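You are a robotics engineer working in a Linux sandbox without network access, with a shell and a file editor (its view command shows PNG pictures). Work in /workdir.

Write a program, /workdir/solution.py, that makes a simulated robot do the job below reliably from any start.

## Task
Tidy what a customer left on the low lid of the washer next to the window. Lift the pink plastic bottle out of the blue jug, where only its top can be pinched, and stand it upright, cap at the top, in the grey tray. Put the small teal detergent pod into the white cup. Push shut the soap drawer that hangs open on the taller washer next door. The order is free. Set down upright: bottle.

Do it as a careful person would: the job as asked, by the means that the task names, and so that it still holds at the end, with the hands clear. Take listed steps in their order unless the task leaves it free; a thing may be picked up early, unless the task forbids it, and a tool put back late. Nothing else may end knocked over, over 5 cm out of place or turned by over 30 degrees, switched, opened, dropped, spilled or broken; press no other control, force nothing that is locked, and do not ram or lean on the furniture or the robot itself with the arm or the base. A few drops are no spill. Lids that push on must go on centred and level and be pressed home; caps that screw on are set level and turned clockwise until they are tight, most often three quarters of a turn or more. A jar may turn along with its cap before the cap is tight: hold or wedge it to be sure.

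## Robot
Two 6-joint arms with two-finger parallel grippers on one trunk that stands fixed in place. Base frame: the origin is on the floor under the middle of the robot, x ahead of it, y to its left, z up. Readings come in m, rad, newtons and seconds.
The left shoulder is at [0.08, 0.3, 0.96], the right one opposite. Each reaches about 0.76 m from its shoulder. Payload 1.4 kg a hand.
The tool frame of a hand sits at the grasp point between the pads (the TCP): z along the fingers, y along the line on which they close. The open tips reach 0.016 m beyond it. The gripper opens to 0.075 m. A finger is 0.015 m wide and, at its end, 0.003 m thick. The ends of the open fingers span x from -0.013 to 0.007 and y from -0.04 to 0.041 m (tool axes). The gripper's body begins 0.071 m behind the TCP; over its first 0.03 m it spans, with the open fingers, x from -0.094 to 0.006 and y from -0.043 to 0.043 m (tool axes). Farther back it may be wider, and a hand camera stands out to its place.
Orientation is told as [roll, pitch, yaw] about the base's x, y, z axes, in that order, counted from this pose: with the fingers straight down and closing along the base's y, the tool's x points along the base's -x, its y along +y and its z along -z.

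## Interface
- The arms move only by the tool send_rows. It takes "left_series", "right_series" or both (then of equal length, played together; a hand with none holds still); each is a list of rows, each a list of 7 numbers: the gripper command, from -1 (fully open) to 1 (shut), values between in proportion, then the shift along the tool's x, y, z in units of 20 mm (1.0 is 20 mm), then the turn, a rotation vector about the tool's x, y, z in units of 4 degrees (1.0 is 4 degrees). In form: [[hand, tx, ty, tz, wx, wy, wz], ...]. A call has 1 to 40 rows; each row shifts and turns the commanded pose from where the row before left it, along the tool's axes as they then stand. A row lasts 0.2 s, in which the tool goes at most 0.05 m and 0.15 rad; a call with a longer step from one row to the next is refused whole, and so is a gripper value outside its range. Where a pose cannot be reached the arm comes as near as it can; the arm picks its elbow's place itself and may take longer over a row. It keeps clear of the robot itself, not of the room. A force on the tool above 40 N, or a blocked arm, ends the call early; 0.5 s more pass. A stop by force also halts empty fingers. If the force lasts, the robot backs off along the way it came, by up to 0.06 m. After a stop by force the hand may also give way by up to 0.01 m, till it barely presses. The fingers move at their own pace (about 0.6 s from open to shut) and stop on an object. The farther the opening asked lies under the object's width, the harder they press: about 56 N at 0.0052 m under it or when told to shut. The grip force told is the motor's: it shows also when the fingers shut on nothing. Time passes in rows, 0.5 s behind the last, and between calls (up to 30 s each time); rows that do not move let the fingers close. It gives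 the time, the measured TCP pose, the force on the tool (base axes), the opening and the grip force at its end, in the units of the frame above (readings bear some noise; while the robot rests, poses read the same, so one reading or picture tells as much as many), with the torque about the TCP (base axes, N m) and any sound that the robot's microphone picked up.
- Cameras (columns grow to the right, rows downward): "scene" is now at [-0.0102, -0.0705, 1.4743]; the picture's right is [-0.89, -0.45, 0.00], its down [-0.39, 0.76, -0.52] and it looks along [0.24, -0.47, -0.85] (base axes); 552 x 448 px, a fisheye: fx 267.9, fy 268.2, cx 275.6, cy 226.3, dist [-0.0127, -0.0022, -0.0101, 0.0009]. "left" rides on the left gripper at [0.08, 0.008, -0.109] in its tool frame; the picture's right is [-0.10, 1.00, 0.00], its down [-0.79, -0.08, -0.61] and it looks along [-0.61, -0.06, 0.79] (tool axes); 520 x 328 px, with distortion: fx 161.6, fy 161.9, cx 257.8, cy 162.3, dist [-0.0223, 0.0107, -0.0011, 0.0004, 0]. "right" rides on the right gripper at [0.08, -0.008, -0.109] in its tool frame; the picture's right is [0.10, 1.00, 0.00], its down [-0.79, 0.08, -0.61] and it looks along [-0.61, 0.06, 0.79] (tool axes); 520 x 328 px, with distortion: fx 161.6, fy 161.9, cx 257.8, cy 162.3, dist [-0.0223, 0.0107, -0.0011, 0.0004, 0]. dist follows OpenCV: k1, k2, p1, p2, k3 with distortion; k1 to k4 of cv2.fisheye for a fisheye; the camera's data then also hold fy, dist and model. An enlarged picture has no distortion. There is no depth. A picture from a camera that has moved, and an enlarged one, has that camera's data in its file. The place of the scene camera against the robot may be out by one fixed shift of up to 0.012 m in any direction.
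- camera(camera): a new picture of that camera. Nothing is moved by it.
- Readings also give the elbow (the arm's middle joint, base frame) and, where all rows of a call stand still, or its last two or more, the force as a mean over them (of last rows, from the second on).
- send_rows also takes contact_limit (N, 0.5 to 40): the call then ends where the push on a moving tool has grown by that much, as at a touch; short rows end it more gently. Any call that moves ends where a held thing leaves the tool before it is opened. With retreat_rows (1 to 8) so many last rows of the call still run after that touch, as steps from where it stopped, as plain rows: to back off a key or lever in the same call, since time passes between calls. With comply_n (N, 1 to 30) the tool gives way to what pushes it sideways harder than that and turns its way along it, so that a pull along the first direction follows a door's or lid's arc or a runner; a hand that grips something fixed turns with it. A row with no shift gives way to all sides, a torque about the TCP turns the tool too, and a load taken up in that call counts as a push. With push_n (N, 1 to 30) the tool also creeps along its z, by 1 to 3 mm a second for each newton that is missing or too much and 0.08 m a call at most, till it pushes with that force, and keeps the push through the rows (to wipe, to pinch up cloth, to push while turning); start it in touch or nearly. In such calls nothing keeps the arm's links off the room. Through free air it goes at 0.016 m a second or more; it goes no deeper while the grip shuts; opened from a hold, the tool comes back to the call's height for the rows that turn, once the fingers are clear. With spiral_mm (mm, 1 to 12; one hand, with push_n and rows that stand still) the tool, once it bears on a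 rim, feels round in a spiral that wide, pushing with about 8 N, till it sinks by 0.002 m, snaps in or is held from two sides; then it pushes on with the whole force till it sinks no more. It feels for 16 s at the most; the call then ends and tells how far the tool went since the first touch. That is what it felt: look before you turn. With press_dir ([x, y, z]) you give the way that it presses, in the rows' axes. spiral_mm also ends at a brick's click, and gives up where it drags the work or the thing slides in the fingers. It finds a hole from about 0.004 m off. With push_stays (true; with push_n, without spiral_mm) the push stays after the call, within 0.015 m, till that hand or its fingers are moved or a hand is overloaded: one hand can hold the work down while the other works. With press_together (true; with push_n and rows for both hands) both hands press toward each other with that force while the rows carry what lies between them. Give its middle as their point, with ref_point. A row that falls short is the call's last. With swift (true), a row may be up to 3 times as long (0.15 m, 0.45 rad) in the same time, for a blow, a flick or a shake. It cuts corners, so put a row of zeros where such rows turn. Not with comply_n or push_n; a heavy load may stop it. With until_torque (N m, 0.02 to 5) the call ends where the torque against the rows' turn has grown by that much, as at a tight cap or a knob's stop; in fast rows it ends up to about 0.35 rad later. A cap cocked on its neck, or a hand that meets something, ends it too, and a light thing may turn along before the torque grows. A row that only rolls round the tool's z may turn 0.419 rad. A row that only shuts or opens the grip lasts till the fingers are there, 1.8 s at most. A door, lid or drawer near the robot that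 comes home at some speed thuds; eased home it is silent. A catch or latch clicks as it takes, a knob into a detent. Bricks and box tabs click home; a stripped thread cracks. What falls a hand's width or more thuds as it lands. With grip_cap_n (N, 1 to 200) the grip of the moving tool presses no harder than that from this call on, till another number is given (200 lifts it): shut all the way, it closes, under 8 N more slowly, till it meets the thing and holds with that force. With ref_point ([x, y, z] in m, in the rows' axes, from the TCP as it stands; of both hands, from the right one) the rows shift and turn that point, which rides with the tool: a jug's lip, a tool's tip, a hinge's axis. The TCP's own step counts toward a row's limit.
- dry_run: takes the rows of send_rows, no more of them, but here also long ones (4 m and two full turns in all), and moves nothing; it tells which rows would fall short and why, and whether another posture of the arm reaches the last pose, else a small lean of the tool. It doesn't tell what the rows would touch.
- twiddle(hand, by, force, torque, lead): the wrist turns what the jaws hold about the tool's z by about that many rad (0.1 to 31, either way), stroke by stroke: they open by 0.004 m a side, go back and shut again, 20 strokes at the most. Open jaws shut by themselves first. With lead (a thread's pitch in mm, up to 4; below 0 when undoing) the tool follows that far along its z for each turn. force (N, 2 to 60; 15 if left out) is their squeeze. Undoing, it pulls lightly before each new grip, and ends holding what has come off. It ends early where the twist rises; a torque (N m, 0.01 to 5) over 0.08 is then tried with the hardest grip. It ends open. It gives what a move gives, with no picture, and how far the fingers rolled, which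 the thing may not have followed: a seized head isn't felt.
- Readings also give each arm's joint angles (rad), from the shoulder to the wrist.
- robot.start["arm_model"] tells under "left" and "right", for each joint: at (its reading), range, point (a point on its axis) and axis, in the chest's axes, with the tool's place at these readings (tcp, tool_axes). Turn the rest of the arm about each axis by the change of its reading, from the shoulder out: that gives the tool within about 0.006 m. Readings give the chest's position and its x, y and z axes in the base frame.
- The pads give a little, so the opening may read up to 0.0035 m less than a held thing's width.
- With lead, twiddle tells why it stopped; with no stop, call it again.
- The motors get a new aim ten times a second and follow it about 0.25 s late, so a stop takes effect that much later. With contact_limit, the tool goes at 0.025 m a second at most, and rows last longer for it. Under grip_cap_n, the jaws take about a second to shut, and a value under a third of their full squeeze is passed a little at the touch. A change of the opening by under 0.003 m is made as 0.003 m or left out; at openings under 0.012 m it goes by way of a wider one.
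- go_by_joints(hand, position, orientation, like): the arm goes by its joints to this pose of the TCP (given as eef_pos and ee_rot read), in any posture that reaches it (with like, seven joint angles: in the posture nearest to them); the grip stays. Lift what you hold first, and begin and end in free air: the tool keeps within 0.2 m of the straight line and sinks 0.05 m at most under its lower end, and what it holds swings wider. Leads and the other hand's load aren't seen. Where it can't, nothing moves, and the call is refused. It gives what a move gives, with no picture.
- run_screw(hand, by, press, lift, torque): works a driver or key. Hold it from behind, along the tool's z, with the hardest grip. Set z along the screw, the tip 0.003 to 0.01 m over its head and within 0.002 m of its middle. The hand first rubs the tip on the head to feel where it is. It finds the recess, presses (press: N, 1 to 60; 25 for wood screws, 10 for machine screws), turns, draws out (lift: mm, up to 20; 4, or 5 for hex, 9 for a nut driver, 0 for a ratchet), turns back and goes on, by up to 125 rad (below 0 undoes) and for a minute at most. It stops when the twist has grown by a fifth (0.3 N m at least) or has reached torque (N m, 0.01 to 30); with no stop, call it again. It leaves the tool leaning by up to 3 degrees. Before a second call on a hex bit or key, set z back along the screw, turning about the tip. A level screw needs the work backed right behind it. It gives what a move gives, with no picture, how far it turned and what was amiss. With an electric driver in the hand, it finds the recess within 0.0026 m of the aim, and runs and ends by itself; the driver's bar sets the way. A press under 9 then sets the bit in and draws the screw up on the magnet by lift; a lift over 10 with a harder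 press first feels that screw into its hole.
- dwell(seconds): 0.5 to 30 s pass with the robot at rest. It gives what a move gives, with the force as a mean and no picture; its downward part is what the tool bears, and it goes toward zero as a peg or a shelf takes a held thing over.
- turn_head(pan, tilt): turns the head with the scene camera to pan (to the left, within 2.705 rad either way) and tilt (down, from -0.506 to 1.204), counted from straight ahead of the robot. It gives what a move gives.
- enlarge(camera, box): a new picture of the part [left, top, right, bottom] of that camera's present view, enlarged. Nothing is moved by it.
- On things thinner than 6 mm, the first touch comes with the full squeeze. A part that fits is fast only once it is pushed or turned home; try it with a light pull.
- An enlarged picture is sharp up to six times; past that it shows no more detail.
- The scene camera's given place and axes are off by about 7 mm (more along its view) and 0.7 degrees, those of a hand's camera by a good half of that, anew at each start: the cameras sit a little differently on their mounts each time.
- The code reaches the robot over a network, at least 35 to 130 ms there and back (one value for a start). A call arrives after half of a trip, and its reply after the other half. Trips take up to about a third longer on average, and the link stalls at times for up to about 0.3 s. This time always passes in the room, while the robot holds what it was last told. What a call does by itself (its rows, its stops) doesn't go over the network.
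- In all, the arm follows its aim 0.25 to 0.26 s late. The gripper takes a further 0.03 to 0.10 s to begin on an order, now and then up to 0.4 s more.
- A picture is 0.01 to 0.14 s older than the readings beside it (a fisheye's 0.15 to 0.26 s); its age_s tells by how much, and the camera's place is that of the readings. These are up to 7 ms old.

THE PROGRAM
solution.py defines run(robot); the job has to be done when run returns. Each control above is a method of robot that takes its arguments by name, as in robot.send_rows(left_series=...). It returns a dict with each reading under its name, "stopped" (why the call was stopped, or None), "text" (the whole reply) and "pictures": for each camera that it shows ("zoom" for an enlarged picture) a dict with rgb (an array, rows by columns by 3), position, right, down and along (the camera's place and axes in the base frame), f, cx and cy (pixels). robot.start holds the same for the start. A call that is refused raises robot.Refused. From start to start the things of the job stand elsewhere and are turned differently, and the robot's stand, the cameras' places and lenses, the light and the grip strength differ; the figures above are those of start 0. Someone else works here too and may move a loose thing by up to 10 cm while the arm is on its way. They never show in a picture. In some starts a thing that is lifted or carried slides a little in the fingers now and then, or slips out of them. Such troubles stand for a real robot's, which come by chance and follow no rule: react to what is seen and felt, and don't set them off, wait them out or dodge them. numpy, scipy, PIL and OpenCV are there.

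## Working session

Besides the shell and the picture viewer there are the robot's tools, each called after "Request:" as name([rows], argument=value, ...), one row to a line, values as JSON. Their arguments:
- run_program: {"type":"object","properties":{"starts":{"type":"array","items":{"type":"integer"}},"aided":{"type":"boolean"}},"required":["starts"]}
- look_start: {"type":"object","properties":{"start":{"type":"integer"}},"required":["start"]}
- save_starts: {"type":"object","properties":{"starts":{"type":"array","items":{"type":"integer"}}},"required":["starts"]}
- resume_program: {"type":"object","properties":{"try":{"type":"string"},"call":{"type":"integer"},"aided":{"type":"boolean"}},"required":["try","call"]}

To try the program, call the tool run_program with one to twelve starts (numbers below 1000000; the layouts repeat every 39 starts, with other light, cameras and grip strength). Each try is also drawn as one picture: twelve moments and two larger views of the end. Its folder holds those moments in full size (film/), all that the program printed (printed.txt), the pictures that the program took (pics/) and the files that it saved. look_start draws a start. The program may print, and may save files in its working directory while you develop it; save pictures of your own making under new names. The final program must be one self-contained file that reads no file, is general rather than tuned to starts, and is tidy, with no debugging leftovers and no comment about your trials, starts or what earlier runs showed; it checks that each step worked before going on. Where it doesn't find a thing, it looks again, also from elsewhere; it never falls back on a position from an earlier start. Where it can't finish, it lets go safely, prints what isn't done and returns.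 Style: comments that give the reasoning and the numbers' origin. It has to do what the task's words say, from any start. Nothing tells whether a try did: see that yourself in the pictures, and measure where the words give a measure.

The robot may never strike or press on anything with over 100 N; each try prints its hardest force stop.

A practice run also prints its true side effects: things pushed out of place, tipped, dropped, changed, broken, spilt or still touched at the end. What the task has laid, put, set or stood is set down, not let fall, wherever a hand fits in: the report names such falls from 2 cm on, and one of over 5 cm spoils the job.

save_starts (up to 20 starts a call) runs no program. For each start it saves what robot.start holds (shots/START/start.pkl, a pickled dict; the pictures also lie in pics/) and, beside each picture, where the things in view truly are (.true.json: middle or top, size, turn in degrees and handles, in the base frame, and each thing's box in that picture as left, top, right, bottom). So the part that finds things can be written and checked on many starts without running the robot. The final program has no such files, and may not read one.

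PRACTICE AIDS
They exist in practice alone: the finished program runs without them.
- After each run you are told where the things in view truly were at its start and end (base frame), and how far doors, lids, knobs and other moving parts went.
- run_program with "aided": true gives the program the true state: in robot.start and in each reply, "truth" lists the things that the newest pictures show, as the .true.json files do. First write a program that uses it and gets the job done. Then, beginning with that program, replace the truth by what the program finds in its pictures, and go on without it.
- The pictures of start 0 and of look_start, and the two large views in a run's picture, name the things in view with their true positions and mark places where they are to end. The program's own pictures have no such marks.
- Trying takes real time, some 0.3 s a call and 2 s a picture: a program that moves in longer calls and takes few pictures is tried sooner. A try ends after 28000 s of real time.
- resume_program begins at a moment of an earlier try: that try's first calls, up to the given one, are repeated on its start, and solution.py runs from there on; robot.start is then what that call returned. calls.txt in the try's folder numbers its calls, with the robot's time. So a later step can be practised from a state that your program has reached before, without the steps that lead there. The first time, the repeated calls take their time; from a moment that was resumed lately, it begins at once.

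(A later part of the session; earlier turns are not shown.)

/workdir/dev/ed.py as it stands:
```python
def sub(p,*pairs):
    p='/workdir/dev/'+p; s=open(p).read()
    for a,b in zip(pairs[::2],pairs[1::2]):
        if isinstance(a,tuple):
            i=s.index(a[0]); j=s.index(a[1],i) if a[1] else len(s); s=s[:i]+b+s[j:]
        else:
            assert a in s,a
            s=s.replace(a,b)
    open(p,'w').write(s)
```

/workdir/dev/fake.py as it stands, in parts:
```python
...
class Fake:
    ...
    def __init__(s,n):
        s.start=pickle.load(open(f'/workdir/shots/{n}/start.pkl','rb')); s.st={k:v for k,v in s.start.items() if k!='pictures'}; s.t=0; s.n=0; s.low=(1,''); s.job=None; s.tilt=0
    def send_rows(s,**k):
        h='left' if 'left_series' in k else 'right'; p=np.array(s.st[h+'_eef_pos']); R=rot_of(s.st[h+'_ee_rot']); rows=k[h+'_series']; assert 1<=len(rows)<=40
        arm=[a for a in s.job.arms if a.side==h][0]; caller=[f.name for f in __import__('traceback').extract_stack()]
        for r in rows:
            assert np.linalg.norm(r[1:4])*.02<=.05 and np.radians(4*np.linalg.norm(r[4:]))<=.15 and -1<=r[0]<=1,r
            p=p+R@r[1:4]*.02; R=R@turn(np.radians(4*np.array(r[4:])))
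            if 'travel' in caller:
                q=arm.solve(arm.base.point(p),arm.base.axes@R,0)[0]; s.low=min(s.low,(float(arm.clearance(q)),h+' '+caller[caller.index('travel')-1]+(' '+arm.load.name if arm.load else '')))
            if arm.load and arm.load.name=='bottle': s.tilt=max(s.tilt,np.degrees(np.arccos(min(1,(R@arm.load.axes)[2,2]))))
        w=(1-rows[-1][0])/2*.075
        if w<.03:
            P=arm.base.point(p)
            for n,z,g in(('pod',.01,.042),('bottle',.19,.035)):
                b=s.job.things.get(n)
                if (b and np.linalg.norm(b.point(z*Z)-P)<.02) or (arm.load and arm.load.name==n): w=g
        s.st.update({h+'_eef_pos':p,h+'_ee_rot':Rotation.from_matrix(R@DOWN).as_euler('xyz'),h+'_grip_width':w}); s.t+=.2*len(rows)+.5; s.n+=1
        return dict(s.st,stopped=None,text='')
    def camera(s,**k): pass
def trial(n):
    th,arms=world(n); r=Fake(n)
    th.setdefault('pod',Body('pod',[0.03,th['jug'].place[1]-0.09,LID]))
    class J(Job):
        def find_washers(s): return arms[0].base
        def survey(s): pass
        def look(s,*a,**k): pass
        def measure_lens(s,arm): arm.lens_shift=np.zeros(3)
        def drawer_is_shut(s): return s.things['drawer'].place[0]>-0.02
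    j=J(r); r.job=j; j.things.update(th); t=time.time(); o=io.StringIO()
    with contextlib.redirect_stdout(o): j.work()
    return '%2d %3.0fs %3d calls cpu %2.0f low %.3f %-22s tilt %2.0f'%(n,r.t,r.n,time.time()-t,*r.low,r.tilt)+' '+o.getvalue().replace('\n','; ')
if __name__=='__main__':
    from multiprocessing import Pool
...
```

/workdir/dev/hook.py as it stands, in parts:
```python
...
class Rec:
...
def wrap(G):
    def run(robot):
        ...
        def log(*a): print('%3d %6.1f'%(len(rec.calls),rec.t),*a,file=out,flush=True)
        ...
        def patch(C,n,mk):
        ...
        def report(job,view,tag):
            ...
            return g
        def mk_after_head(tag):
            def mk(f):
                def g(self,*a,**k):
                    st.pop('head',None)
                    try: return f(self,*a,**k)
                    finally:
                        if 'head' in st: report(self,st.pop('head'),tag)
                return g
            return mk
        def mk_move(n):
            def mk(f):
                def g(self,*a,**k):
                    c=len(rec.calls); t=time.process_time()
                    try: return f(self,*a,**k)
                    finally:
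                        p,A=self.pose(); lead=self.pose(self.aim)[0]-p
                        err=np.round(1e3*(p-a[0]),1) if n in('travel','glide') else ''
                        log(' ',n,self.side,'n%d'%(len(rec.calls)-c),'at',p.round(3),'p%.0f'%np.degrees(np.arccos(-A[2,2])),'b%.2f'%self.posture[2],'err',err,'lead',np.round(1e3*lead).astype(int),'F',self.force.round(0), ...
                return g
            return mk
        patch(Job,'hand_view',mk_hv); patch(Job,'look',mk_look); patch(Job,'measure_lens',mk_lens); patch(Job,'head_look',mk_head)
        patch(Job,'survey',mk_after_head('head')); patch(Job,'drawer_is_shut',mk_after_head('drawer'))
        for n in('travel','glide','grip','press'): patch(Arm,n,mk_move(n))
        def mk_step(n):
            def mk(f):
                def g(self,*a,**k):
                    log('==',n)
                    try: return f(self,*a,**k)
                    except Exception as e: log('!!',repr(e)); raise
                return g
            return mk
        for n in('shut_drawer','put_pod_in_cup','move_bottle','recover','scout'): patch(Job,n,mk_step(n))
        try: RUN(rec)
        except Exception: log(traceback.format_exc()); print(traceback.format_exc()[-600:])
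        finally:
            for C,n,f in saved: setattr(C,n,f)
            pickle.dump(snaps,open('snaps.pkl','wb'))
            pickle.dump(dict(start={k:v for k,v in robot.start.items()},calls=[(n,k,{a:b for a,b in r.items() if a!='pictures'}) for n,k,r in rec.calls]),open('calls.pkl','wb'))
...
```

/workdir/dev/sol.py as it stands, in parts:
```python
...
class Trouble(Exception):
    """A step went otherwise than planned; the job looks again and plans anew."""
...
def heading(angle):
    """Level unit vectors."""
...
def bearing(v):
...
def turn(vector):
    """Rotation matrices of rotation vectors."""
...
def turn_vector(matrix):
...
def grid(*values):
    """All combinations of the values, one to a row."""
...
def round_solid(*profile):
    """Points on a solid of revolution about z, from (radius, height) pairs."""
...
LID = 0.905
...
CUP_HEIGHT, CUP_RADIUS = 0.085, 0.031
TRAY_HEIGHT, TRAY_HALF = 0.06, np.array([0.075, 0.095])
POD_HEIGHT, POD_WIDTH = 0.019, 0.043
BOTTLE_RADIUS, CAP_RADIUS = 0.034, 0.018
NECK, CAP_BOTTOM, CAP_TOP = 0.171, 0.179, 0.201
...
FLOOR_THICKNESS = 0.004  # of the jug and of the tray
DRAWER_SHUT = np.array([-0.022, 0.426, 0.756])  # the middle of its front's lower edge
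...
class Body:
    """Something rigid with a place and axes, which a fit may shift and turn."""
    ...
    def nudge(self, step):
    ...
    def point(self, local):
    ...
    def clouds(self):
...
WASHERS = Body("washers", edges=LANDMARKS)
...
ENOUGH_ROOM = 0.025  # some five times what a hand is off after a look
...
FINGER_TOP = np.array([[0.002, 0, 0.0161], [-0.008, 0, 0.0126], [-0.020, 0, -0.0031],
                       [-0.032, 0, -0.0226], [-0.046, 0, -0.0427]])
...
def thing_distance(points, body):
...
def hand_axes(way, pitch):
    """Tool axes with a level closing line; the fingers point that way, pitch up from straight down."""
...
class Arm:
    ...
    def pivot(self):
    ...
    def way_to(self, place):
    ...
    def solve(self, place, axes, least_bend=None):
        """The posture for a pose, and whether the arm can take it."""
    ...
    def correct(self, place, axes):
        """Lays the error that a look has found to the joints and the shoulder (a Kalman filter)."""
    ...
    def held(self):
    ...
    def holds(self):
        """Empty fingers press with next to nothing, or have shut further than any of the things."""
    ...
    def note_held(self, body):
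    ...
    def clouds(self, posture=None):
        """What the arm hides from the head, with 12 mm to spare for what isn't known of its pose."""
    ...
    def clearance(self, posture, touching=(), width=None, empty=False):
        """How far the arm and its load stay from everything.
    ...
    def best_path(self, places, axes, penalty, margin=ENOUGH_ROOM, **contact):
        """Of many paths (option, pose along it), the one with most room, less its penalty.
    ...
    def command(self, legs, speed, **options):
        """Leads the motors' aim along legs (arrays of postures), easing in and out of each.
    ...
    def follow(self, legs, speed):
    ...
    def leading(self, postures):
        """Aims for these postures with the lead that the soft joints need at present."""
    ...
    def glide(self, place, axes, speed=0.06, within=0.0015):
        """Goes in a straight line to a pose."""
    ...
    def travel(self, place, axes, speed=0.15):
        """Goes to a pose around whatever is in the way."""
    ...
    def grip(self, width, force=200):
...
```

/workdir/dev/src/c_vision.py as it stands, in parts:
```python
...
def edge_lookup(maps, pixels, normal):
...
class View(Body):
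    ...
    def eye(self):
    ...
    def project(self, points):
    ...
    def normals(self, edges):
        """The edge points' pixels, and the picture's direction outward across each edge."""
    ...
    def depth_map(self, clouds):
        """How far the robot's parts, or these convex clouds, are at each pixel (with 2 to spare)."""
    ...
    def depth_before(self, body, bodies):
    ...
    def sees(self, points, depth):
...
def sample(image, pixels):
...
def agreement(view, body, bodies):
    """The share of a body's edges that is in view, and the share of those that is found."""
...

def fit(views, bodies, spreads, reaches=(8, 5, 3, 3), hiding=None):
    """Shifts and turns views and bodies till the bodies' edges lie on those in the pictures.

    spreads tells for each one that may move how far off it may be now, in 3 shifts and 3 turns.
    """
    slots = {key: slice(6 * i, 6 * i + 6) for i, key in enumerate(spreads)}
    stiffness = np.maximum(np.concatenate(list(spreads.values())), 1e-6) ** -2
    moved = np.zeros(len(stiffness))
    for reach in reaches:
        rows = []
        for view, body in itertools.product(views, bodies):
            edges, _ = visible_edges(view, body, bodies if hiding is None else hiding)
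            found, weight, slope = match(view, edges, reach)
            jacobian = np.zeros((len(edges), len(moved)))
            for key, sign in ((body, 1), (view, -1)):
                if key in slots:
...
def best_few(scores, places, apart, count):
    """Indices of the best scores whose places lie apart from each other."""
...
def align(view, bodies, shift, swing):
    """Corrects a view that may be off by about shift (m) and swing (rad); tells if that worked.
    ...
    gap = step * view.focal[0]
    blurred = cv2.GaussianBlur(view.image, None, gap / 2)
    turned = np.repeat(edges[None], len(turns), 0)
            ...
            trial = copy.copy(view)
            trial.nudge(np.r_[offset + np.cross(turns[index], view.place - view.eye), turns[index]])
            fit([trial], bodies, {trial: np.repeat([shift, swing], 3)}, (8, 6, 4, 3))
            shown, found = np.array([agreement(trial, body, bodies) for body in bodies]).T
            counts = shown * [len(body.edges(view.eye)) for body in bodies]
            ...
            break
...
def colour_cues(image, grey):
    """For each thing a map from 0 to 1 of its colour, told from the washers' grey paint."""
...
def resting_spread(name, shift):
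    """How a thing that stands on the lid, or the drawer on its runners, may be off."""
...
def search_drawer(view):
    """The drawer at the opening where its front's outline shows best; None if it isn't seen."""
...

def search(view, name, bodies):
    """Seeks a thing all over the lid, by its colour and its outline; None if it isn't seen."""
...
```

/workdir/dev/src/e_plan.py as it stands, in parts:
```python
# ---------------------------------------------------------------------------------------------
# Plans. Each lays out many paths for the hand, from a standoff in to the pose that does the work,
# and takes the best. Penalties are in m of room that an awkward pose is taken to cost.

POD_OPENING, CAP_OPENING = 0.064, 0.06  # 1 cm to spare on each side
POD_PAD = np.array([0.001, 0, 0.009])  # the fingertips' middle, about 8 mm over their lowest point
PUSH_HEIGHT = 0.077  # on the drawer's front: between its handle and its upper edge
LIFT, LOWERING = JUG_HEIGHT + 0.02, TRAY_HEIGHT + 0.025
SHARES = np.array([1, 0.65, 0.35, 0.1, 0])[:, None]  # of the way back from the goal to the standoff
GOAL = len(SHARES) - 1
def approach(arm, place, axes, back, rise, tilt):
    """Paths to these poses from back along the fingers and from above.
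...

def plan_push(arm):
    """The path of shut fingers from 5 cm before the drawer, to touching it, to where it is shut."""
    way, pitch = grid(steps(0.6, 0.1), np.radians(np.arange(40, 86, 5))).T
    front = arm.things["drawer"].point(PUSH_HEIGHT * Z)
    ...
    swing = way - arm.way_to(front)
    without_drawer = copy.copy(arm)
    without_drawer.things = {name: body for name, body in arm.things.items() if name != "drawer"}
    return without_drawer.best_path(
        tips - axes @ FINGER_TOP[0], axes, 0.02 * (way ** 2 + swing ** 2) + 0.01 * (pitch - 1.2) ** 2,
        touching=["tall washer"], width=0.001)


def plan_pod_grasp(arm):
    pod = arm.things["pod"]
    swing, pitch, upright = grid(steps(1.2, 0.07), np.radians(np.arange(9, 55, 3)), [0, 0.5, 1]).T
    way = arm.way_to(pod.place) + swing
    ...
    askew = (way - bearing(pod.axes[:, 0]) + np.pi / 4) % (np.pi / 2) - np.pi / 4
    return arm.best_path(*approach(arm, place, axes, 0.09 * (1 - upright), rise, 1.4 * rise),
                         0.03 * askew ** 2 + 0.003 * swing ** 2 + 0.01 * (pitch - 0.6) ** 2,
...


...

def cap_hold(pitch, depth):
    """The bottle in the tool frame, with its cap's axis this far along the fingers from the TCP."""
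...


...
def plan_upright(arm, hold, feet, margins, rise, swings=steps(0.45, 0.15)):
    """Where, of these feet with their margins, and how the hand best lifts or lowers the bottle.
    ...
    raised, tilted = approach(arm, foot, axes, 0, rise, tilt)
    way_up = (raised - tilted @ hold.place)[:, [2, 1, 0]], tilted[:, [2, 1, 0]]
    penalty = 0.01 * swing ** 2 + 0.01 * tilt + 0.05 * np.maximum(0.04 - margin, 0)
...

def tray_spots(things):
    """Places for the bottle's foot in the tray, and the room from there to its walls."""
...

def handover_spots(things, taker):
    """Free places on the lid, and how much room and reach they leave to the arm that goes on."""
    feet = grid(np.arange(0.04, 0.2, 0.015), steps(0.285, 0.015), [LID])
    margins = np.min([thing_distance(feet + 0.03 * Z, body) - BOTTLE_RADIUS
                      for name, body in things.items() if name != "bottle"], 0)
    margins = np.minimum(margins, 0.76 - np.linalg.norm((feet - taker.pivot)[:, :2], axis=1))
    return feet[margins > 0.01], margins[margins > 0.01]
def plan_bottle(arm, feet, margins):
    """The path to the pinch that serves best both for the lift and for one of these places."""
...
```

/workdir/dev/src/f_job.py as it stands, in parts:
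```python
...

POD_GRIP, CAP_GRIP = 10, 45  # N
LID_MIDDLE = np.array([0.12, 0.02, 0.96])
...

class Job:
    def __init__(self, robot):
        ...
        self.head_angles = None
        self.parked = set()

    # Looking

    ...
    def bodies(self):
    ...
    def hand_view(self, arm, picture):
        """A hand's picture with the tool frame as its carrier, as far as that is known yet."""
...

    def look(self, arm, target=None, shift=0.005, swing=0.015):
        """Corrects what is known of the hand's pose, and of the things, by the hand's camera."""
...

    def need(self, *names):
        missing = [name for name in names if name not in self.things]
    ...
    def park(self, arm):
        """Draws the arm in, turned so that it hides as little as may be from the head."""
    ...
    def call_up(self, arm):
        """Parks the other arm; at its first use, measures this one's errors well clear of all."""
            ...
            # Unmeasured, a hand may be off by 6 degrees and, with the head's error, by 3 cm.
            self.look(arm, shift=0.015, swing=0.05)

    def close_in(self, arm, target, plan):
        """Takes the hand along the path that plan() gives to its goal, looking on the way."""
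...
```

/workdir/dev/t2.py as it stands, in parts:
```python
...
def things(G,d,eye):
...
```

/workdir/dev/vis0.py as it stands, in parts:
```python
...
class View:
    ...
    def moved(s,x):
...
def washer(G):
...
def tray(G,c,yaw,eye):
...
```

View /workdir/dev/m.png

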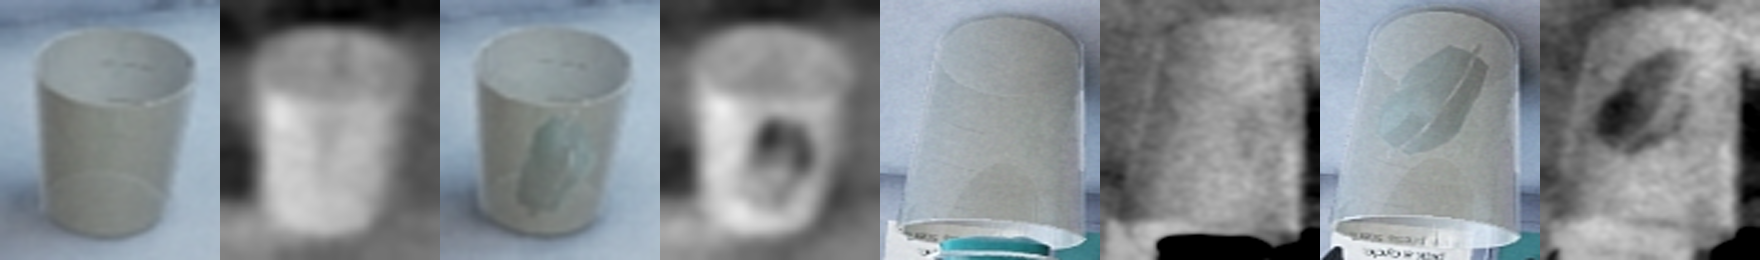

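```bash
cd /workdir/dev; python - <<'EOF'
from ed import sub
sub('src/c_vision.py',
'reaches=(8, 5, 3, 3), hiding=None):','reaches, hiding=None, moved=0):',
'''    spreads tells for each one that may move how far off it may be now, in 3 shifts and 3 turns.
''','''    spreads tells for each one that may move how far off it may be, in 3 shifts and 3 turns;
    moved is how much of that a first guess has used up.
''',
'moved = np.zeros(len(stiffness))','moved = moved + np.zeros(len(stiffness))',
'''            trial.nudge(np.r_[offset + np.cross(turns[index], view.place - view.eye), turns[index]])
            fit([trial], bodies, {trial: np.repeat([shift, swing], 3)}, (8, 6, 4, 3))
''','''            guess = np.r_[offset + np.cross(turns[index], view.place - view.eye), turns[index]]
            trial.nudge(guess)
            fit([trial], bodies, {trial: np.repeat([shift, swing], 3)}, (8, 6, 4, 3), moved=guess)
''',
('def search(view, name',None),'''def lid_cues(view, bodies):
    """The colour cues of a picture, by the lid's paint in it; None if too little lid shows."""
    spots = grid(np.linspace(0.02, 0.25, 8), np.linspace(-0.31, 0.31, 20), [LID])
    paint = spots[view.sees(spots, view.depth_before(WASHERS, bodies))]
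    if len(paint) < 10:
        return None
    colours = sample(view.image, view.project(paint))
    return colour_cues(view.image, np.median(colours[colours.mean(1) >= np.median(colours.mean(1))], 0))


def likeness(outline_share, colour_share):
    """True things come to 0.6 and more. Chance comes to 0.35, or 0.55 for the colourless tray."""
    return outline_share * np.sqrt(colour_share + 0.1)


def floor_under(place, bodies):
    """The height at which things stand here."""
    inside = any(body.name in ("tray", "jug") and thing_distance(place + 0.01 * Z, body) < 0
                 for body in bodies)
    return LID + FLOOR_THICKNESS * inside


def search(view, name, bodies):
    """Seeks a thing all over the lid, by its colour and its outline; None if it isn't seen."""
    others = [body for body in bodies if body.name != name]
    cues, depth = lid_cues(view, others), view.depth_before(Body(name), others)
    if cues is None:
        return None
    size = 0.005
    shifts = grid(steps(0.04, size), steps(0.04, size), [0])
    yaws = {"tray": np.arange(0, np.pi, 0.08), "pod": np.arange(0, np.pi / 2, 0.4)}.get(name, [0.0])
    poses, scores, maps = [], [], {}
    # The outline hardly changes within 4 cm, so one is made for each cell of the lid.
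    for x, y, yaw in grid(np.arange(0.035, 0.25, 0.08), np.arange(-0.28, 0.3, 0.08), yaws):
        body = Body(name, [x, y, LID], turn(yaw * Z))
        # It stands clear of the tower and of the tall washer.
        back_left = np.vstack(body.clouds())[:, :2].max(0)
        free = shifts[np.all(back_left + shifts[:, :2] < [0.29, 0.355], 1)]
        if not len(free):
            continue
        slack = min(round(0.7 * size * view.focal[0] / np.linalg.norm(body.place - view.eye)), 5)
        if slack not in maps:
            maps[slack] = cv2.dilate(view.edge_maps, np.ones((2 * slack + 1,) * 2))
        edges = body.edges(view.eye)[::2]
        points = edges[:, :3] + free[:, None]
        pixels, seen = view.project(points), view.sees(points, depth)
        inside = 0.6 * pixels + 0.4 * pixels.mean(1, keepdims=True)
        merits = np.stack([edge_lookup(maps[slack], pixels, view.normals(edges)[1]),
                           sample(cues[name], inside)[..., 0]])
        scores.append((merits * seen).sum(2) / np.maximum(seen.sum(1), 0.6 * len(edges)))
        poses.append(free + [x, y, yaw])
    poses, scores = np.vstack(poses), np.hstack(scores)
    trials = []
    for index in best_few(likeness(*scores), poses * [1, 1, 0.1], 0.02, 6):
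        x, y, yaw = poses[index]
        body = Body(name, [x, y, floor_under(np.array([x, y, LID]), others)], turn(yaw * Z))
        fit([view], [body], {body: resting_spread(name, 0.005)}, (4, 3, 2), others)
        shown, found = agreement(view, body, others)
        trials.append((likeness(found * min(shown / 0.6, 1), scores[1, index]), body))
    score, body = max(trials, key=lambda trial: trial[0])
    search.last = score, body
    return body if score > (0.62 if name == "tray" else 0.45) else None


def search_bottle(view, bodies):
    """The bottle in the jug, where its cap and pink shoulder show, or else on its own."""
    cues = lid_cues(view, bodies)
    for jug in (body for body in bodies if body.name == "jug" and cues):
        bottle = Body("bottle", jug.point(FLOOR_THICKNESS * Z))
        fit([view], [bottle], {bottle: resting_spread("bottle", 0.002)}, (4, 3), bodies)
        shown, found = agreement(view, bottle, bodies)
        shoulder = bottle.point(round_solid((0.012, 0.145), (0.008, 0.16)))
        score = likeness(found, sample(cues["bottle"], view.project(shoulder)).mean())
        search.last = score, bottle
        if shown > 0.12 and score > 0.45:
            return bottle
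    return search(view, "bottle", bodies)


def shows_pod(view, cup, bodies):
    """Does the pod shine through the cup's wall? Red falls some 8 % short of green there."""
    inside = cup.point(round_solid(*grid([0.005, 0.011, 0.017], np.arange(0.008, 0.06, 0.006))))
    inside = inside[view.sees(inside, view.depth_before(cup, bodies))]
    if len(inside) < 300:
        return False
    red, green, _ = sample(cv2.GaussianBlur(view.image, None, 1.2) + 8, view.project(inside)).T
    shows_pod.last = np.ptp(np.percentile(np.log(red / green), [5, 90]))
    return shows_pod.last > 0.04
''')
sub('src/e_plan.py',
'''and takes the best. Penalties''','''and away again, and takes the best. Penalties''',
'''# Plans. Each lays out many paths for the hand, from a standoff in to the pose that does the work,
# and away again, and takes the best. Penalties are in m of room that an awkward pose is taken to cost.
''','''# Plans. Each lays out many paths for the hand, from a standoff in to the pose that does the work
# and on from there, and takes the best. Penalties are in m of room that awkwardness is worth.
''',
('def plan_push','    way, pitch'),'''def there_and_back(path):
    if path.places is None:
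        return path
    return path._replace(places=np.vstack([path.places, path.places[-2::-1]]),
                         axes=np.vstack([path.axes, path.axes[-2::-1]]))


def plan_push(arm):
    """The path of shut fingers from 5 cm before the drawer, to touching it, to where it is shut."""
''',
'''    without_drawer = copy''','''    # The soft arm only presses the catch home if it can be aimed well beyond it.
    presses = arm.solve(tips[-1] + OVERSHOOT * X - axes[:, -1] @ FINGER_TOP[0], axes[:, -1])[1]
    without_drawer = copy''',
'''        tips - axes @ FINGER_TOP[0], axes, 0.02 * (way ** 2 + swing ** 2) + 0.01 * (pitch - 1.2) ** 2,
''','''        tips - axes @ FINGER_TOP[0], axes,
        0.02 * (way ** 2 + swing ** 2) + 0.01 * (pitch - 1.2) ** 2 + 0.02 * ~presses,
''',
'LIFT, LOWERING','OVERSHOOT = 0.02  # at the arm\'s 2 N/mm and more, that is good for a catch of 25 N\nLIFT, LOWERING',
'''def plan_pod_grasp(arm):
    pod = arm.things["pod"]
''','''def plan_pod_grasp(arm, pod):
''',
('    return arm.best_path(*approach(arm, place, axes, 0.09 * (1','def cap_hold'),'''    return there_and_back(arm.best_path(
        *approach(arm, place, axes, 0.09 * (1 - upright), rise, 1.4 * rise),
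        0.03 * askew ** 2 + 0.003 * swing ** 2 + 0.01 * (pitch - 0.6) ** 2,
        touching=["pod", "lid"], width=POD_OPENING))


def plan_pod_release(arm):
    """The path that dips the pod into the cup's mouth. The opening fingers don't fit in."""
    cup = arm.things["cup"]
    middle = arm.load.point(POD_HEIGHT / 2 * Z) * [1, 0, 1] if arm.load else POD_PAD
    swing, pitch = grid(steps(0.9, 0.1), np.radians(np.arange(15, 86, 5))).T
    axes = hand_axes(arm.way_to(cup.place) + swing, pitch)
    place = cup.place + (CUP_HEIGHT + 0.012) * Z - axes @ middle
    return there_and_back(arm.best_path(
        *approach(arm, place, axes, 0.02, 0.03, 0), 0.003 * swing ** 2 + 0.01 * (pitch - 0.6) ** 2,
        touching=["cup"], width=POD_OPENING))


''',
'''(raised - tilted @ hold.place)[:, [2, 1, 0]], tilted[:, [2, 1, 0]]''','''(raised - tilted @ hold.place)[:, -2::-1], tilted[:, -2::-1]''',
'''def tray_spots(''','''def plan_lowering(arm, feet, margins):
    path = plan_upright(arm, arm.load, feet, margins, LOWERING)
    return path if path.places is None else path._replace(places=path.places[::-1], axes=path.axes[::-1])


def tray_spots(''',
'def handover_spots(things, taker):','def free_spots(things, taker):',
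'''    margins = np.min([thing_distance(feet + 0.03 * Z, body) - BOTTLE_RADIUS
                      for name, body in things.items() if name != "bottle"], 0)
''','''    margins = np.min([thing_distance(feet + 0.02 * Z, body) - BOTTLE_RADIUS
                      for body in things.values()], 0)
''')
sub('src/f_job.py',
('POD_GRIP, CAP_GRIP','class Job'),'''# The pod is soft: squashed to this width it presses back with 3 N, ten times its weight.
POD_PINCH, POD_GRIP, CAP_GRIP = 0.028, 8, 45
LID_MIDDLE = np.array([0.12, 0.02, 0.96])
LOOSE_THINGS = ("jug", "tray", "bottle", "cup", "pod")  # the large first: they hide the small
TRIES = 5


''',
'''        self.parked = set()
''','''        self.parked = set()
        self.pod_in_cup = False
''',
('    def look(self','    def need('),'''    def look(self, arm, shift=0.005, swing=0.015, target=None):
        """Corrects what is known of a hand's pose, and of its target, by the hand's camera.

        Gives the view, or None if it shows too little that is known.
        """
        view = self.hand_view(arm, self.robot.camera(camera=arm.side)["pictures"][arm.side])
        if arm.load:
            if arm.load.name == "bottle":
                self.check_hold(arm, copy.copy(view))
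            view.robot_depth = view.depth_map(arm.held().clouds())
        # All things serve as landmarks; the head knows better than a far hand where they stand.
        standing = [body if name == target else copy.copy(body) for name, body in self.things.items()]
        if not align(view, [WASHERS, *standing], shift, swing):
            return None
        spreads = {body: resting_spread(body.name, 0.002) for body in standing}
        fit([view], [WASHERS, *standing], {view: np.repeat([shift, swing], 3), **spreads}, (4, 3, 3))
        arm.correct(view.place, view.axes)
        return view

    def check_hold(self, arm, view):
        """Finds how the bottle hangs in the fingers: it can slide on their faces and swing."""
        view.place, view.axes = np.zeros(3), np.eye(3)
        trials = []
        for slide, swing in grid([0, 0.004, 0.008], steps(0.16, 0.08)):
            bottle = copy.copy(arm.load)
            guess = np.r_[-slide * bottle.axes[:, 2], swing * Y]
            bottle.nudge(guess)
            fit([view], [bottle], {bottle: [0.004, 0.001, 0.004, 0.01, 0.08, 0.01]}, (8, 5, 3), moved=guess)
            trials.append((agreement(view, bottle, [])[1], bottle))
        found, bottle = max(trials, key=lambda trial: trial[0])
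        if found > 0.5:
            arm.load = bottle

    def watch_bottle(self, arm, view):
        """Corrects a hand's pose by where the head sees its bottle; raised, it sees no landmarks."""
        bottle = arm.held()
        fit([view], [bottle], {bottle: np.repeat([0.006, 0.025], 3)}, (10, 8, 5, 3, 3), self.bodies())
        shown, found = agreement(view, bottle, self.bodies())
        if shown > 0.4 and found > 0.6:
            axes = bottle.axes @ arm.load.axes.T
            arm.correct(bottle.place - axes @ arm.load.place, axes)

    def review(self, view, names=LOOSE_THINGS):
        """Checks things against a picture, and seeks those that are unknown or not in their place.

        Gives the names of those that it shows to be gone but doesn't find elsewhere.
        """
        gone = []
        for name in names:
            if any(arm.load and arm.load.name == name for arm in self.arms):
                continue
            shown, found = (agreement(view, self.things[name], self.bodies())
                            if name in self.things else (1, 0))
            if shown < 0.25 or found > 0.78:
                continue
            body = (search_bottle(view, self.bodies()) if name == "bottle"
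                    else search(view, name, self.bodies()))
            if body and agreement(view, body, self.bodies())[1] > found + 0.1:
                self.things[name] = body
            elif found < 0.55 and name in self.things:
                gone.append(name)
        return gone

    def survey(self):
        view = self.head_look(LID_MIDDLE)
        for arm in self.arms:
            if arm.load and arm.load.name == "bottle":
                self.watch_bottle(arm, view)
        return view, self.review(view)

    def missing(self):
        return [name for name in LOOSE_THINGS
                if name not in self.things and not (name == "pod" and self.pod_in_cup)]

    def scout(self):
        """Seeks what the head can't see with the hands' cameras, from high over both ends of the lid."""
        for arm, y in itertools.product(self.arms[::-1], (0.0, 0.15, -0.15)):
            place = np.array([0.03, arm.pivot[1] + y, LID + CAP_TOP + 0.06])
            axes = hand_axes(bearing(LID_MIDDLE + [0.05, -0.1, 0] - place), 0.5)
            posture, possible = arm.solve(place, axes)
            if self.missing() and possible and arm.clearance(posture) > ENOUGH_ROOM:
                self.call_up(arm)
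                arm.travel(place, axes)
                view = self.look(arm, 0.008, 0.025)
                if view:
                    self.review(view, self.missing())

    def take_stock(self):
        """Looks at everything with the arms out of the way; gives the steps that are left."""
        for arm in self.arms:
            self.park(arm)
        if not self.drawer_is_shut():
            self.things["drawer"] = (search_drawer(self.head_look(DRAWER_SHUT + [0, 0.04, 0.12]))
                                     or Body("drawer", DRAWER_SHUT - 0.15 * X))
        for name in self.survey()[1]:
            del self.things[name]
        if self.missing():
            self.scout()
        done = {"drawer": self.drawer_is_shut(), "pod": self.pod_in_cup and "pod" not in self.things,
                "bottle": self.bottle_is_in_tray()}
        return [name for name in done if not done[name]]

''',
'''            self.look(arm, shift=0.015, swing=0.05)
''','''            if not self.look(arm, 0.015, 0.05):
                arm.lens_shift = None
                raise Trouble(f"the {arm.side} hand doesn't make out the washers")
''',
('    def close_in(',None),'''    def confirm(self, arm, target, shift, swing):
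        """Looks with the hand, and makes sure of its target; tells whether that has been moved."""
        known = self.things.get(target)
        view = self.look(arm, shift, swing, target)
        if arm.load and arm.load.name == "bottle":
            gone = self.survey()[1]
        elif view is None:
            raise Trouble(f"the {arm.side} hand doesn't make out what is before it")
        else:
            gone = self.review(view, [target] if target in LOOSE_THINGS else [])
        if target in gone:
            raise Trouble(f"the {target} is not where it was")
        return self.things.get(target) is not known

    def close_in(self, arm, target, plan):
        """Takes the hand along the path that plan() gives to its goal, looking on the way.

        Gives the rest of the path. The target is a thing's name, or None for a bare place.
        """
        looked = False
        for _ in range(6):
            path = plan()
            if path.places is None:
                raise Trouble(f"the {arm.side} arm has no way to the {target or 'lid'}")
            place, axes = arm.pose()
            if (not looked or np.linalg.norm(path.places[0] - place) > 0.04
                    or np.linalg.norm(turn_vector(axes.T @ path.axes[0])) > 0.25):
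                arm.travel(path.places[0], path.axes[0], 0.1 if arm.load else 0.15)
                # Things may have been moved while the arm was on its way.
                self.survey()
                self.confirm(arm, target, 0.008, 0.025)
                looked = True
                continue
            arm.way_out = path.places[0], path.axes[0]
            kept_to = self.keeping_to(arm, target, path)
            for index in (GOAL - 2, GOAL - 1):
                arm.glide(*kept_to()[index])
                if self.confirm(arm, target, 0.003, 0.01):
                    self.back_out(arm)
                    break
            else:
                arm.glide(*kept_to()[GOAL])
                return kept_to()[GOAL:]
        raise Trouble(f"the {arm.side} arm finds no steady way to the {target or 'lid'}")

    def keeping_to(self, arm, target, path):
        """A function that gives a path's poses as later looks place the target and the load."""
        aim = self.things.get(target, WASHERS)
        place, load = aim.place, arm.load or WASHERS

        def poses():
            now = arm.load or WASHERS
            axes = path.axes @ load.axes @ now.axes.T
            return list(zip(path.places + aim.place - place + path.axes @ load.place - axes @ now.place,
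                            axes))
        return poses

    def back_out(self, arm):
        pose, arm.way_out = arm.way_out, None
        if pose:
            arm.glide(*pose, within=0.01)

    def take(self, arm, name, way_on):
        """Shuts the fingers on a thing and lifts it along the rest of the path."""
        arm.grip(*((POD_PINCH, POD_GRIP) if name == "pod" else (0, CAP_GRIP)))
        if not arm.holds() or arm.gap > 2 * CAP_RADIUS + 0.004:
            raise Trouble(f"the fingers shut to {arm.gap:.3f} m and don't hold the {name}")
        arm.note_held(self.things.pop(name))
        arm.way_out = way_on[-1]
        for pose in way_on[1:]:
            arm.glide(*pose, within=0.003)
        arm.way_out = None

    def release(self, arm, way_on):
        """Lets go and draws the hand back; gives the thing as it was let go."""
        body, arm.load = arm.held(), None
        arm.grip(POD_OPENING if body.name == "pod" else CAP_OPENING)
        arm.way_out = way_on[-1]
        arm.glide(*way_on[2], 0.04, 0.004)
        self.back_out(arm)
        return body

    def stand_bottle(self, arm, target, spots):
        way_on = self.close_in(arm, target, lambda: plan_lowering(arm, *spots()))
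        # Aimed a little below the floor, the soft arm sets the foot down whatever error is left.
        place, axes = way_on[0]
        arm.follow([arm.leading(arm.solve(place - 0.005 * Z, axes)[0])], 0.02)
        self.look(arm, 0.003, 0.01)
        foot = self.release(arm, way_on).place
        self.things["bottle"] = Body("bottle", [*foot[:2], floor_under(foot, self.bodies())])

    def put_down(self, arm, taker):
        """Sets what a hand holds on a free place of the lid, in reach of the arm that is to go on."""
        if arm.load.name == "bottle":
            self.stand_bottle(arm, None, lambda: free_spots(self.things, taker))
            return
        feet, margins = free_spots(self.things, taker)
        pods = [Body("pod", feet[index]) for index in best_few(margins, feet, 0.04, 8)]
        pod = max(pods, key=lambda pod: min(plan_pod_grasp(each, pod).worth for each in (arm, taker)))
        self.release(arm, self.close_in(arm, None, lambda: plan_pod_grasp(arm, pod)))

    def recover(self):
        """Frees the hands and draws them out, and forgets where things were."""
        for arm in self.arms:
            if not arm.load and arm.holds():
                arm.grip(POD_OPENING)
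            self.back_out(arm)
            if arm.load:
                self.put_down(arm, arm)
            self.park(arm)
        for name in LOOSE_THINGS:
            self.things.pop(name, None)

    # The three steps

    def drawer_is_shut(self):
        return "drawer" in self.things and self.things["drawer"].place[0] > DRAWER_SHUT[0] - 0.003

    def shut_drawer(self):
        arm = max(self.arms, key=lambda arm: plan_push(arm).worth)
        self.call_up(arm)
        arm.grip(0, 20)
        home, axes = self.close_in(arm, "drawer", lambda: plan_push(arm))[-1]
        arm.glide(home - 0.012 * X, axes, 0.04, 0.005)
        # The last bit goes slowly, till the catch has clicked or the washer stops the drawer.
        for force in (28, 36):
            arm.command([arm.leading(arm.solve(home + OVERSHOOT * X, axes)[0])], 0.015, contact_limit=force)
            if "click" in arm.heard:
                break
        arm.way_out = home - 0.07 * X, axes
        self.back_out(arm)
        # Whether it is shut is for the head to say; till then it is taken to be a little open.
        self.things["drawer"].place = DRAWER_SHUT - 0.01 * X

    def put_pod_in_cup(self):
        self.need("pod", "cup")
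        pod = self.things["pod"]
        grasps = {arm: plan_pod_grasp(arm, pod).worth for arm in self.arms}
        releases = {arm: plan_pod_release(arm).worth for arm in self.arms}
        arm = max(self.arms, key=lambda arm: (min(grasps[arm], releases[arm]), grasps[arm]))
        self.call_up(arm)
        arm.grip(POD_OPENING)
        self.take(arm, "pod", self.close_in(arm, "pod", lambda: plan_pod_grasp(arm, self.things["pod"])))
        if np.isinf(releases[arm]):
            self.put_down(arm, max(releases, key=releases.get))
            return
        self.release(arm, self.close_in(arm, "cup", lambda: plan_pod_release(arm)))
        views = [self.look(arm, target="cup")]
        self.park(arm)
        views.append(self.survey()[0])
        self.pod_in_cup = any([shows_pod(view, self.things["cup"], self.bodies()) for view in views if view])

    def bottle_is_in_tray(self):
        if "bottle" not in self.things or "tray" not in self.things:
            return False
        local = (self.things["bottle"].place - self.things["tray"].place) @ self.things["tray"].axes
        return np.all(np.abs(local[:2]) < TRAY_HALF - BOTTLE_RADIUS + 0.008)

    def move_bottle(self):
        self.need("bottle", "tray")
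        options = [(plan_bottle(arm, *tray_spots(self.things)).worth, arm, None) for arm in self.arms]
        # Where no arm reaches both the bottle and the tray well, one sets it down for the other.
        if max(option[0] for option in options) < 0.008:
            options += [(plan_bottle(arm, *free_spots(self.things, other)).worth - 0.012, arm, other)
                        for arm, other in (self.arms, self.arms[::-1])]
        _, arm, taker = max(options, key=lambda option: option[0])

        def spots():
            return free_spots(self.things, taker) if taker else tray_spots(self.things)

        self.call_up(arm)
        arm.grip(CAP_OPENING)
        self.take(arm, "bottle", self.close_in(arm, "bottle", lambda: plan_bottle(arm, *spots())))
        self.confirm(arm, None, 0.005, 0.015)
        self.stand_bottle(arm, None if taker else "tray", spots)

    def work(self):
        """Does what is left, again and again; gives the names of what is left in the end."""
        steps = {"drawer": self.shut_drawer, "pod": self.put_pod_in_cup, "bottle": self.move_bottle}
        for arm in self.arms:
            way = arm.way_to(arm.pose()[0])
            arm.glide(arm.pivot + 0.25 * heading(way) + 0.05 * Z, hand_axes(way, 0.7), 0.15, 0.02)
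        left, tried, upset = list(steps), collections.Counter(), False
        for _ in range(len(steps) * TRIES + 1):
            try:
                if upset:
                    self.recover()
                upset = False
                left = self.take_stock()
                # A step that has failed waits its turn: another may clear its way.
                name = min(left, key=tried.__getitem__, default=None)
                if name is None or tried[name] == TRIES:
                    break
                tried[name] += 1
                steps[name]()
            except Trouble as trouble:
                print(f"Starting afresh: {trouble}.")
                upset = True
        for arm in self.arms:
            self.park(arm)
        return left


def run(robot):
    left = Job(robot).work()
    print("Not done: " + ", ".join(left) if left else "All done.")
''')
sub('hook.py',("        def mk_after_head","        def mk_move"),'''        def mk_survey(f):
            def g(self,*a,**k):
                r=f(self,*a,**k); report(self,r[0],'head'); return r
            return g
        def logged(n,fmt):
            f=G[n]
            def g(*a,**k):
                G['search'].last=None; G['shows_pod'].last=None; r=f(*a,**k); log('  ',n,fmt(a,r)); return r
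            G[n]=g; gsaved.append((n,f))
        gsaved=[]
        def sfmt(a,r):
            l=G['search'].last or getattr(gsaved[0][1],'last',None)
            return '%s %s %s'%(a[1] if isinstance(a[1],str) else '', 'ok' if r else 'NONE', l and '%.2f %s'%(l[0],l[1].place.round(3)))
        logged('search',sfmt); logged('search_bottle',sfmt); logged('shows_pod',lambda a,r:(r,G['shows_pod'].last))
        logged('search_drawer',lambda a,r:r and ('open %.1f'%(1e3*(G['DRAWER_SHUT'][0]-r.place[0])),G['agreement'](a[0],r,[])))
        def mk_watch(f):
            def g(self,arm,view):
                p0,A0=arm.pose(); f(self,arm,view); log('   watch d',np.round(1e3*(arm.pose()[0]-p0),1),np.degrees(G['turn_vector'](A0.T@arm.pose()[1])).round(1),'tilt %.1f'%np.degrees(np.arccos(min(1,arm.held().axes[2,2]))),'true',rec.T['bottle'].get('tilt') if 'bottle' in rec.T else None)
            return g
''',"patch(Job,'survey',mk_after_head('head')); patch(Job,'drawer_is_shut',mk_after_head('drawer'))","patch(Job,'survey',mk_survey); patch(Job,'watch_bottle',mk_watch)",
"'recover','scout')","'recover','scout','put_down','stand_bottle')","for C,n,f in saved: setattr(C,n,f)","for C,n,f in saved: setattr(C,n,f)\n            for n,f in gsaved: G[n]=f",
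"for n in('travel','glide','grip','press')","for n in('travel','glide','grip')")
sub('fake.py',"s.low=(1,''); s.job=None","s.low=(1,''); s.job=None",
"(('pod',.01,.042),","(('pod',.01,.028),","h+'_grip_width':w})","h+'_grip_width':w,h+'_finger_force':3 if .02<w<.04 else 0})","if w<.03:","if w<.03:\n            w=0",
("        def survey(s)","    j=J(r)"),'''        def survey(s): return None,[]
        def head_look(s,*a): return None
        def review(s,*a): return []
        def scout(s): pass
        def look(s,*a,**k): return True
        def measure_lens(s,arm): arm.lens_shift=np.zeros(3)
        def release(s,arm,w):
            b=Job.release(s,arm,w)
            if b.name=='pod' and b.place[2]<0.93: s.things['pod']=Body('pod',[*b.place[:2],LID],b.axes)
            return b
        def recover(s): raise SystemExit
    sol.shows_pod=lambda *a:True
    sol.search_drawer=lambda v:Body('drawer',DRAWER_SHUT) if j.things['drawer'].place[0]>-0.04 else j.things['drawer']
''',"    with contextlib.redirect_stdout(o): j.work()","    with contextlib.redirect_stdout(o):\n        try: print(j.work())\n        except SystemExit: pass",
"return dict(s.st,stopped=None,text='')","return dict(s.st,stopped=None,text='',heard='click')")
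EOF
cat u3.py | head -20; python build.py dev; OMP_NUM_THREADS=1 python -W ignore fake.py 25 16 18 35
```

```text
import pickle,time,sys,numpy as np,sol
from sol import *
from truth import truth,frame
np.set_printoptions(precision=3,suppress=True,linewidth=200)
def world(s):
    T=truth(s); Rw,o=frame(T)
    class R: start=pickle.load(open(f'/workdir/shots/{s}/start.pkl','rb'))
    base=Body('base',-Rw.T@o,Rw.T); th={}
    for n in('jug','bottle','cup','tray','pod'):
        if n in T:
            p=Rw.T@(T[n]['centre']-o); p[2]=LID+(0.004 if n=='bottle' else 0)
            th[n]=Body(n,p,Rw.T@turn(np.radians(T[n].get('yaw',0))*Z))
    th.setdefault('jug',Body('jug',th['bottle'].place-0.004*Z)); th['drawer']=Body('drawer',DRAWER_SHUT-0.1*X)
    return th,[Arm(R,h,base,th) for h in('left','right')]
def desc(arm,p,k=4):
    if p.places is None: return '    --     '
    A=p.axes[k]; return '%2.0f/p%3.0f/s%3.0f'%(p.worth*1e3,np.degrees(np.arccos(-A[2,2])),np.degrees(bearing(np.cross(A[:,1],Z))-arm.way_to(p.places[k])))
if __name__=='__main__':
  for s in range(39):
    th,(L,R)=world(s); t=time.time(); o=[f'{s:2d} push',desc(L,plan_push(L),0),desc(R,plan_push(R),0)]
25 108s  54 calls cpu  6 low 0.028 right close_in bottle  tilt  0 []; 
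16 104s  54 calls cpu  5 low 0.029 right close_in bottle  tilt  0 []; 
18 143s  73 calls cpu 13 low 0.028 left close_in bottle   tilt  6 []; 
35  41s  16 calls cpu  2 low 0.025 left close_in          tilt  0 Starting afresh: the left arm has no way to the pod.; 
```

Request:
run_program(starts=[25], aided=true)

```text
start 25: the program ran to its end; ended at 241 s after 170 calls; force stops 0; side effects: none; picture: runs/011_start25/film.png
truly, at the start (base frame, m): opened softener bottle middle [0.688, -0.18, 1.008], turned -94.0 degrees; counter catch tray middle [0.686, 0.03, 0.935], turned 105.0 degrees; detergent pod middle [0.595, -0.234, 0.914], turned 18.0 degrees; dosing cup middle [0.687, -0.292, 0.948], turned 58.0 degrees; washer 3 soap drawer middle [0.543, 0.255, 0.794], slid to 0.1 (shut 0.0, open 0.15); washer 3 stop key middle [0.602, 0.379, 0.934], slid to -0.0 (shut 0.0, open 0.003); washer 3 start key middle [0.605, 0.429, 0.934], slid to -0.0 (shut 0.0, open 0.003); washer 4 soap drawer middle [0.597, -0.44, 0.794], slid to 0.0 (shut 0.0, open 0.15); wringer drip jug middle [0.688, -0.18, 0.97], turned -94.0 degrees; washer 3 rinse key middle [0.612, 0.554, 0.927], slid to -0.0 (shut 0.0, open 0.003); washer 3 quick key middle [0.614, 0.588, 0.927], slid to -0.0 (shut 0.0, open 0.003); washer 3 cold key middle [0.62, 0.587, 0.959], slid to -0.0 (shut 0.0, open 0.003); washer 4 door middle [0.566, -0.167, 0.572], turned to 0.0 degrees (shut 0.0, open 92.0); lid middle [0.688, -0.18, 1.099], turned -94.0 degrees; washer 3 gentle key middle [0.617, 0.622, 0.927], slid to -0.0 (shut 0.0, open 0.003); washer 3 door middle [0.611, 0.522, 0.572], turned to 0.0 degrees (shut 0.0, open 112.0)
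truly, at the end (base frame, m): opened softener bottle middle [0.685, 0.033, 1.008], turned -72.0 degrees; counter catch tray middle [0.686, 0.03, 0.935], turned 105.0 degrees; detergent pod middle [0.687, -0.287, 0.927]; dosing cup middle [0.688, -0.289, 0.948], turned 62.0 degrees; washer 3 soap drawer middle [0.642, 0.249, 0.794], slid to -0.0 (shut 0.0, open 0.15); washer 4 soap drawer middle [0.597, -0.44, 0.794], slid to 0.0 (shut 0.0, open 0.15); washer 3 start key middle [0.605, 0.429, 0.934], slid to -0.0 (shut 0.0, open 0.003); washer 3 stop key middle [0.602, 0.379, 0.934], slid to -0.0 (shut 0.0, open 0.003); washer 3 rinse key middle [0.612, 0.554, 0.927], slid to -0.0 (shut 0.0, open 0.003); washer 3 cold key middle [0.62, 0.587, 0.959], slid to -0.0 (shut 0.0, open 0.003); washer 3 quick key middle [0.614, 0.588, 0.927], slid to -0.0 (shut 0.0, open 0.003); washer 3 warm key middle [0.622, 0.621, 0.959], slid to -0.0 (shut 0.0, open 0.003); washer 3 gentle key middle [0.617, 0.622, 0.927], slid to -0.0 (shut 0.0, open 0.003); washer 3 hot key middle [0.624, 0.655, 0.959], slid to -0.0 (shut 0.0, open 0.003); washer 3 normal key middle [0.619, 0.656, 0.927], slid to -0.0 (shut 0.0, open 0.003); wringer drip jug middle [0.68, -0.182, 0.97], turned -94.0 degrees
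truly, parts that move: washer 3 soap drawer slides from 0 (shut) to 150 (open) mm: 100 at the start, -0 to 100 on the way, -0 at the end; washer 3 stop key slides from 0 (shut) to 3 (open) mm: -0 at the start, -0 to -0 on the way, -0 at the end; washer 3 start key slides from 0 (shut) to 3 (open) mm: -0 at the start, -0 to -0 on the way, -0 at the end; washer 4 soap drawer slides from 0 (shut) to 150 (open) mm: 0 at the start, 0 to 0 on the way, 0 at the end; washer 3 rinse key slides from 0 (shut) to 3 (open) mm: -0 at the start, -0 to -0 on the way, -0 at the end; washer 3 quick key slides from 0 (shut) to 3 (open) mm: -0 at the start, -0 to -0 on the way, -0 at the end; washer 3 cold key slides from 0 (shut) to 3 (open) mm: -0 at the start, -0 to -0 on the way, -0 at the end; washer 4 door turns from 0 (shut) to 92 (open) degrees: 0 at the start, 0 to 0 on the way, 0 at the end
All done.
```

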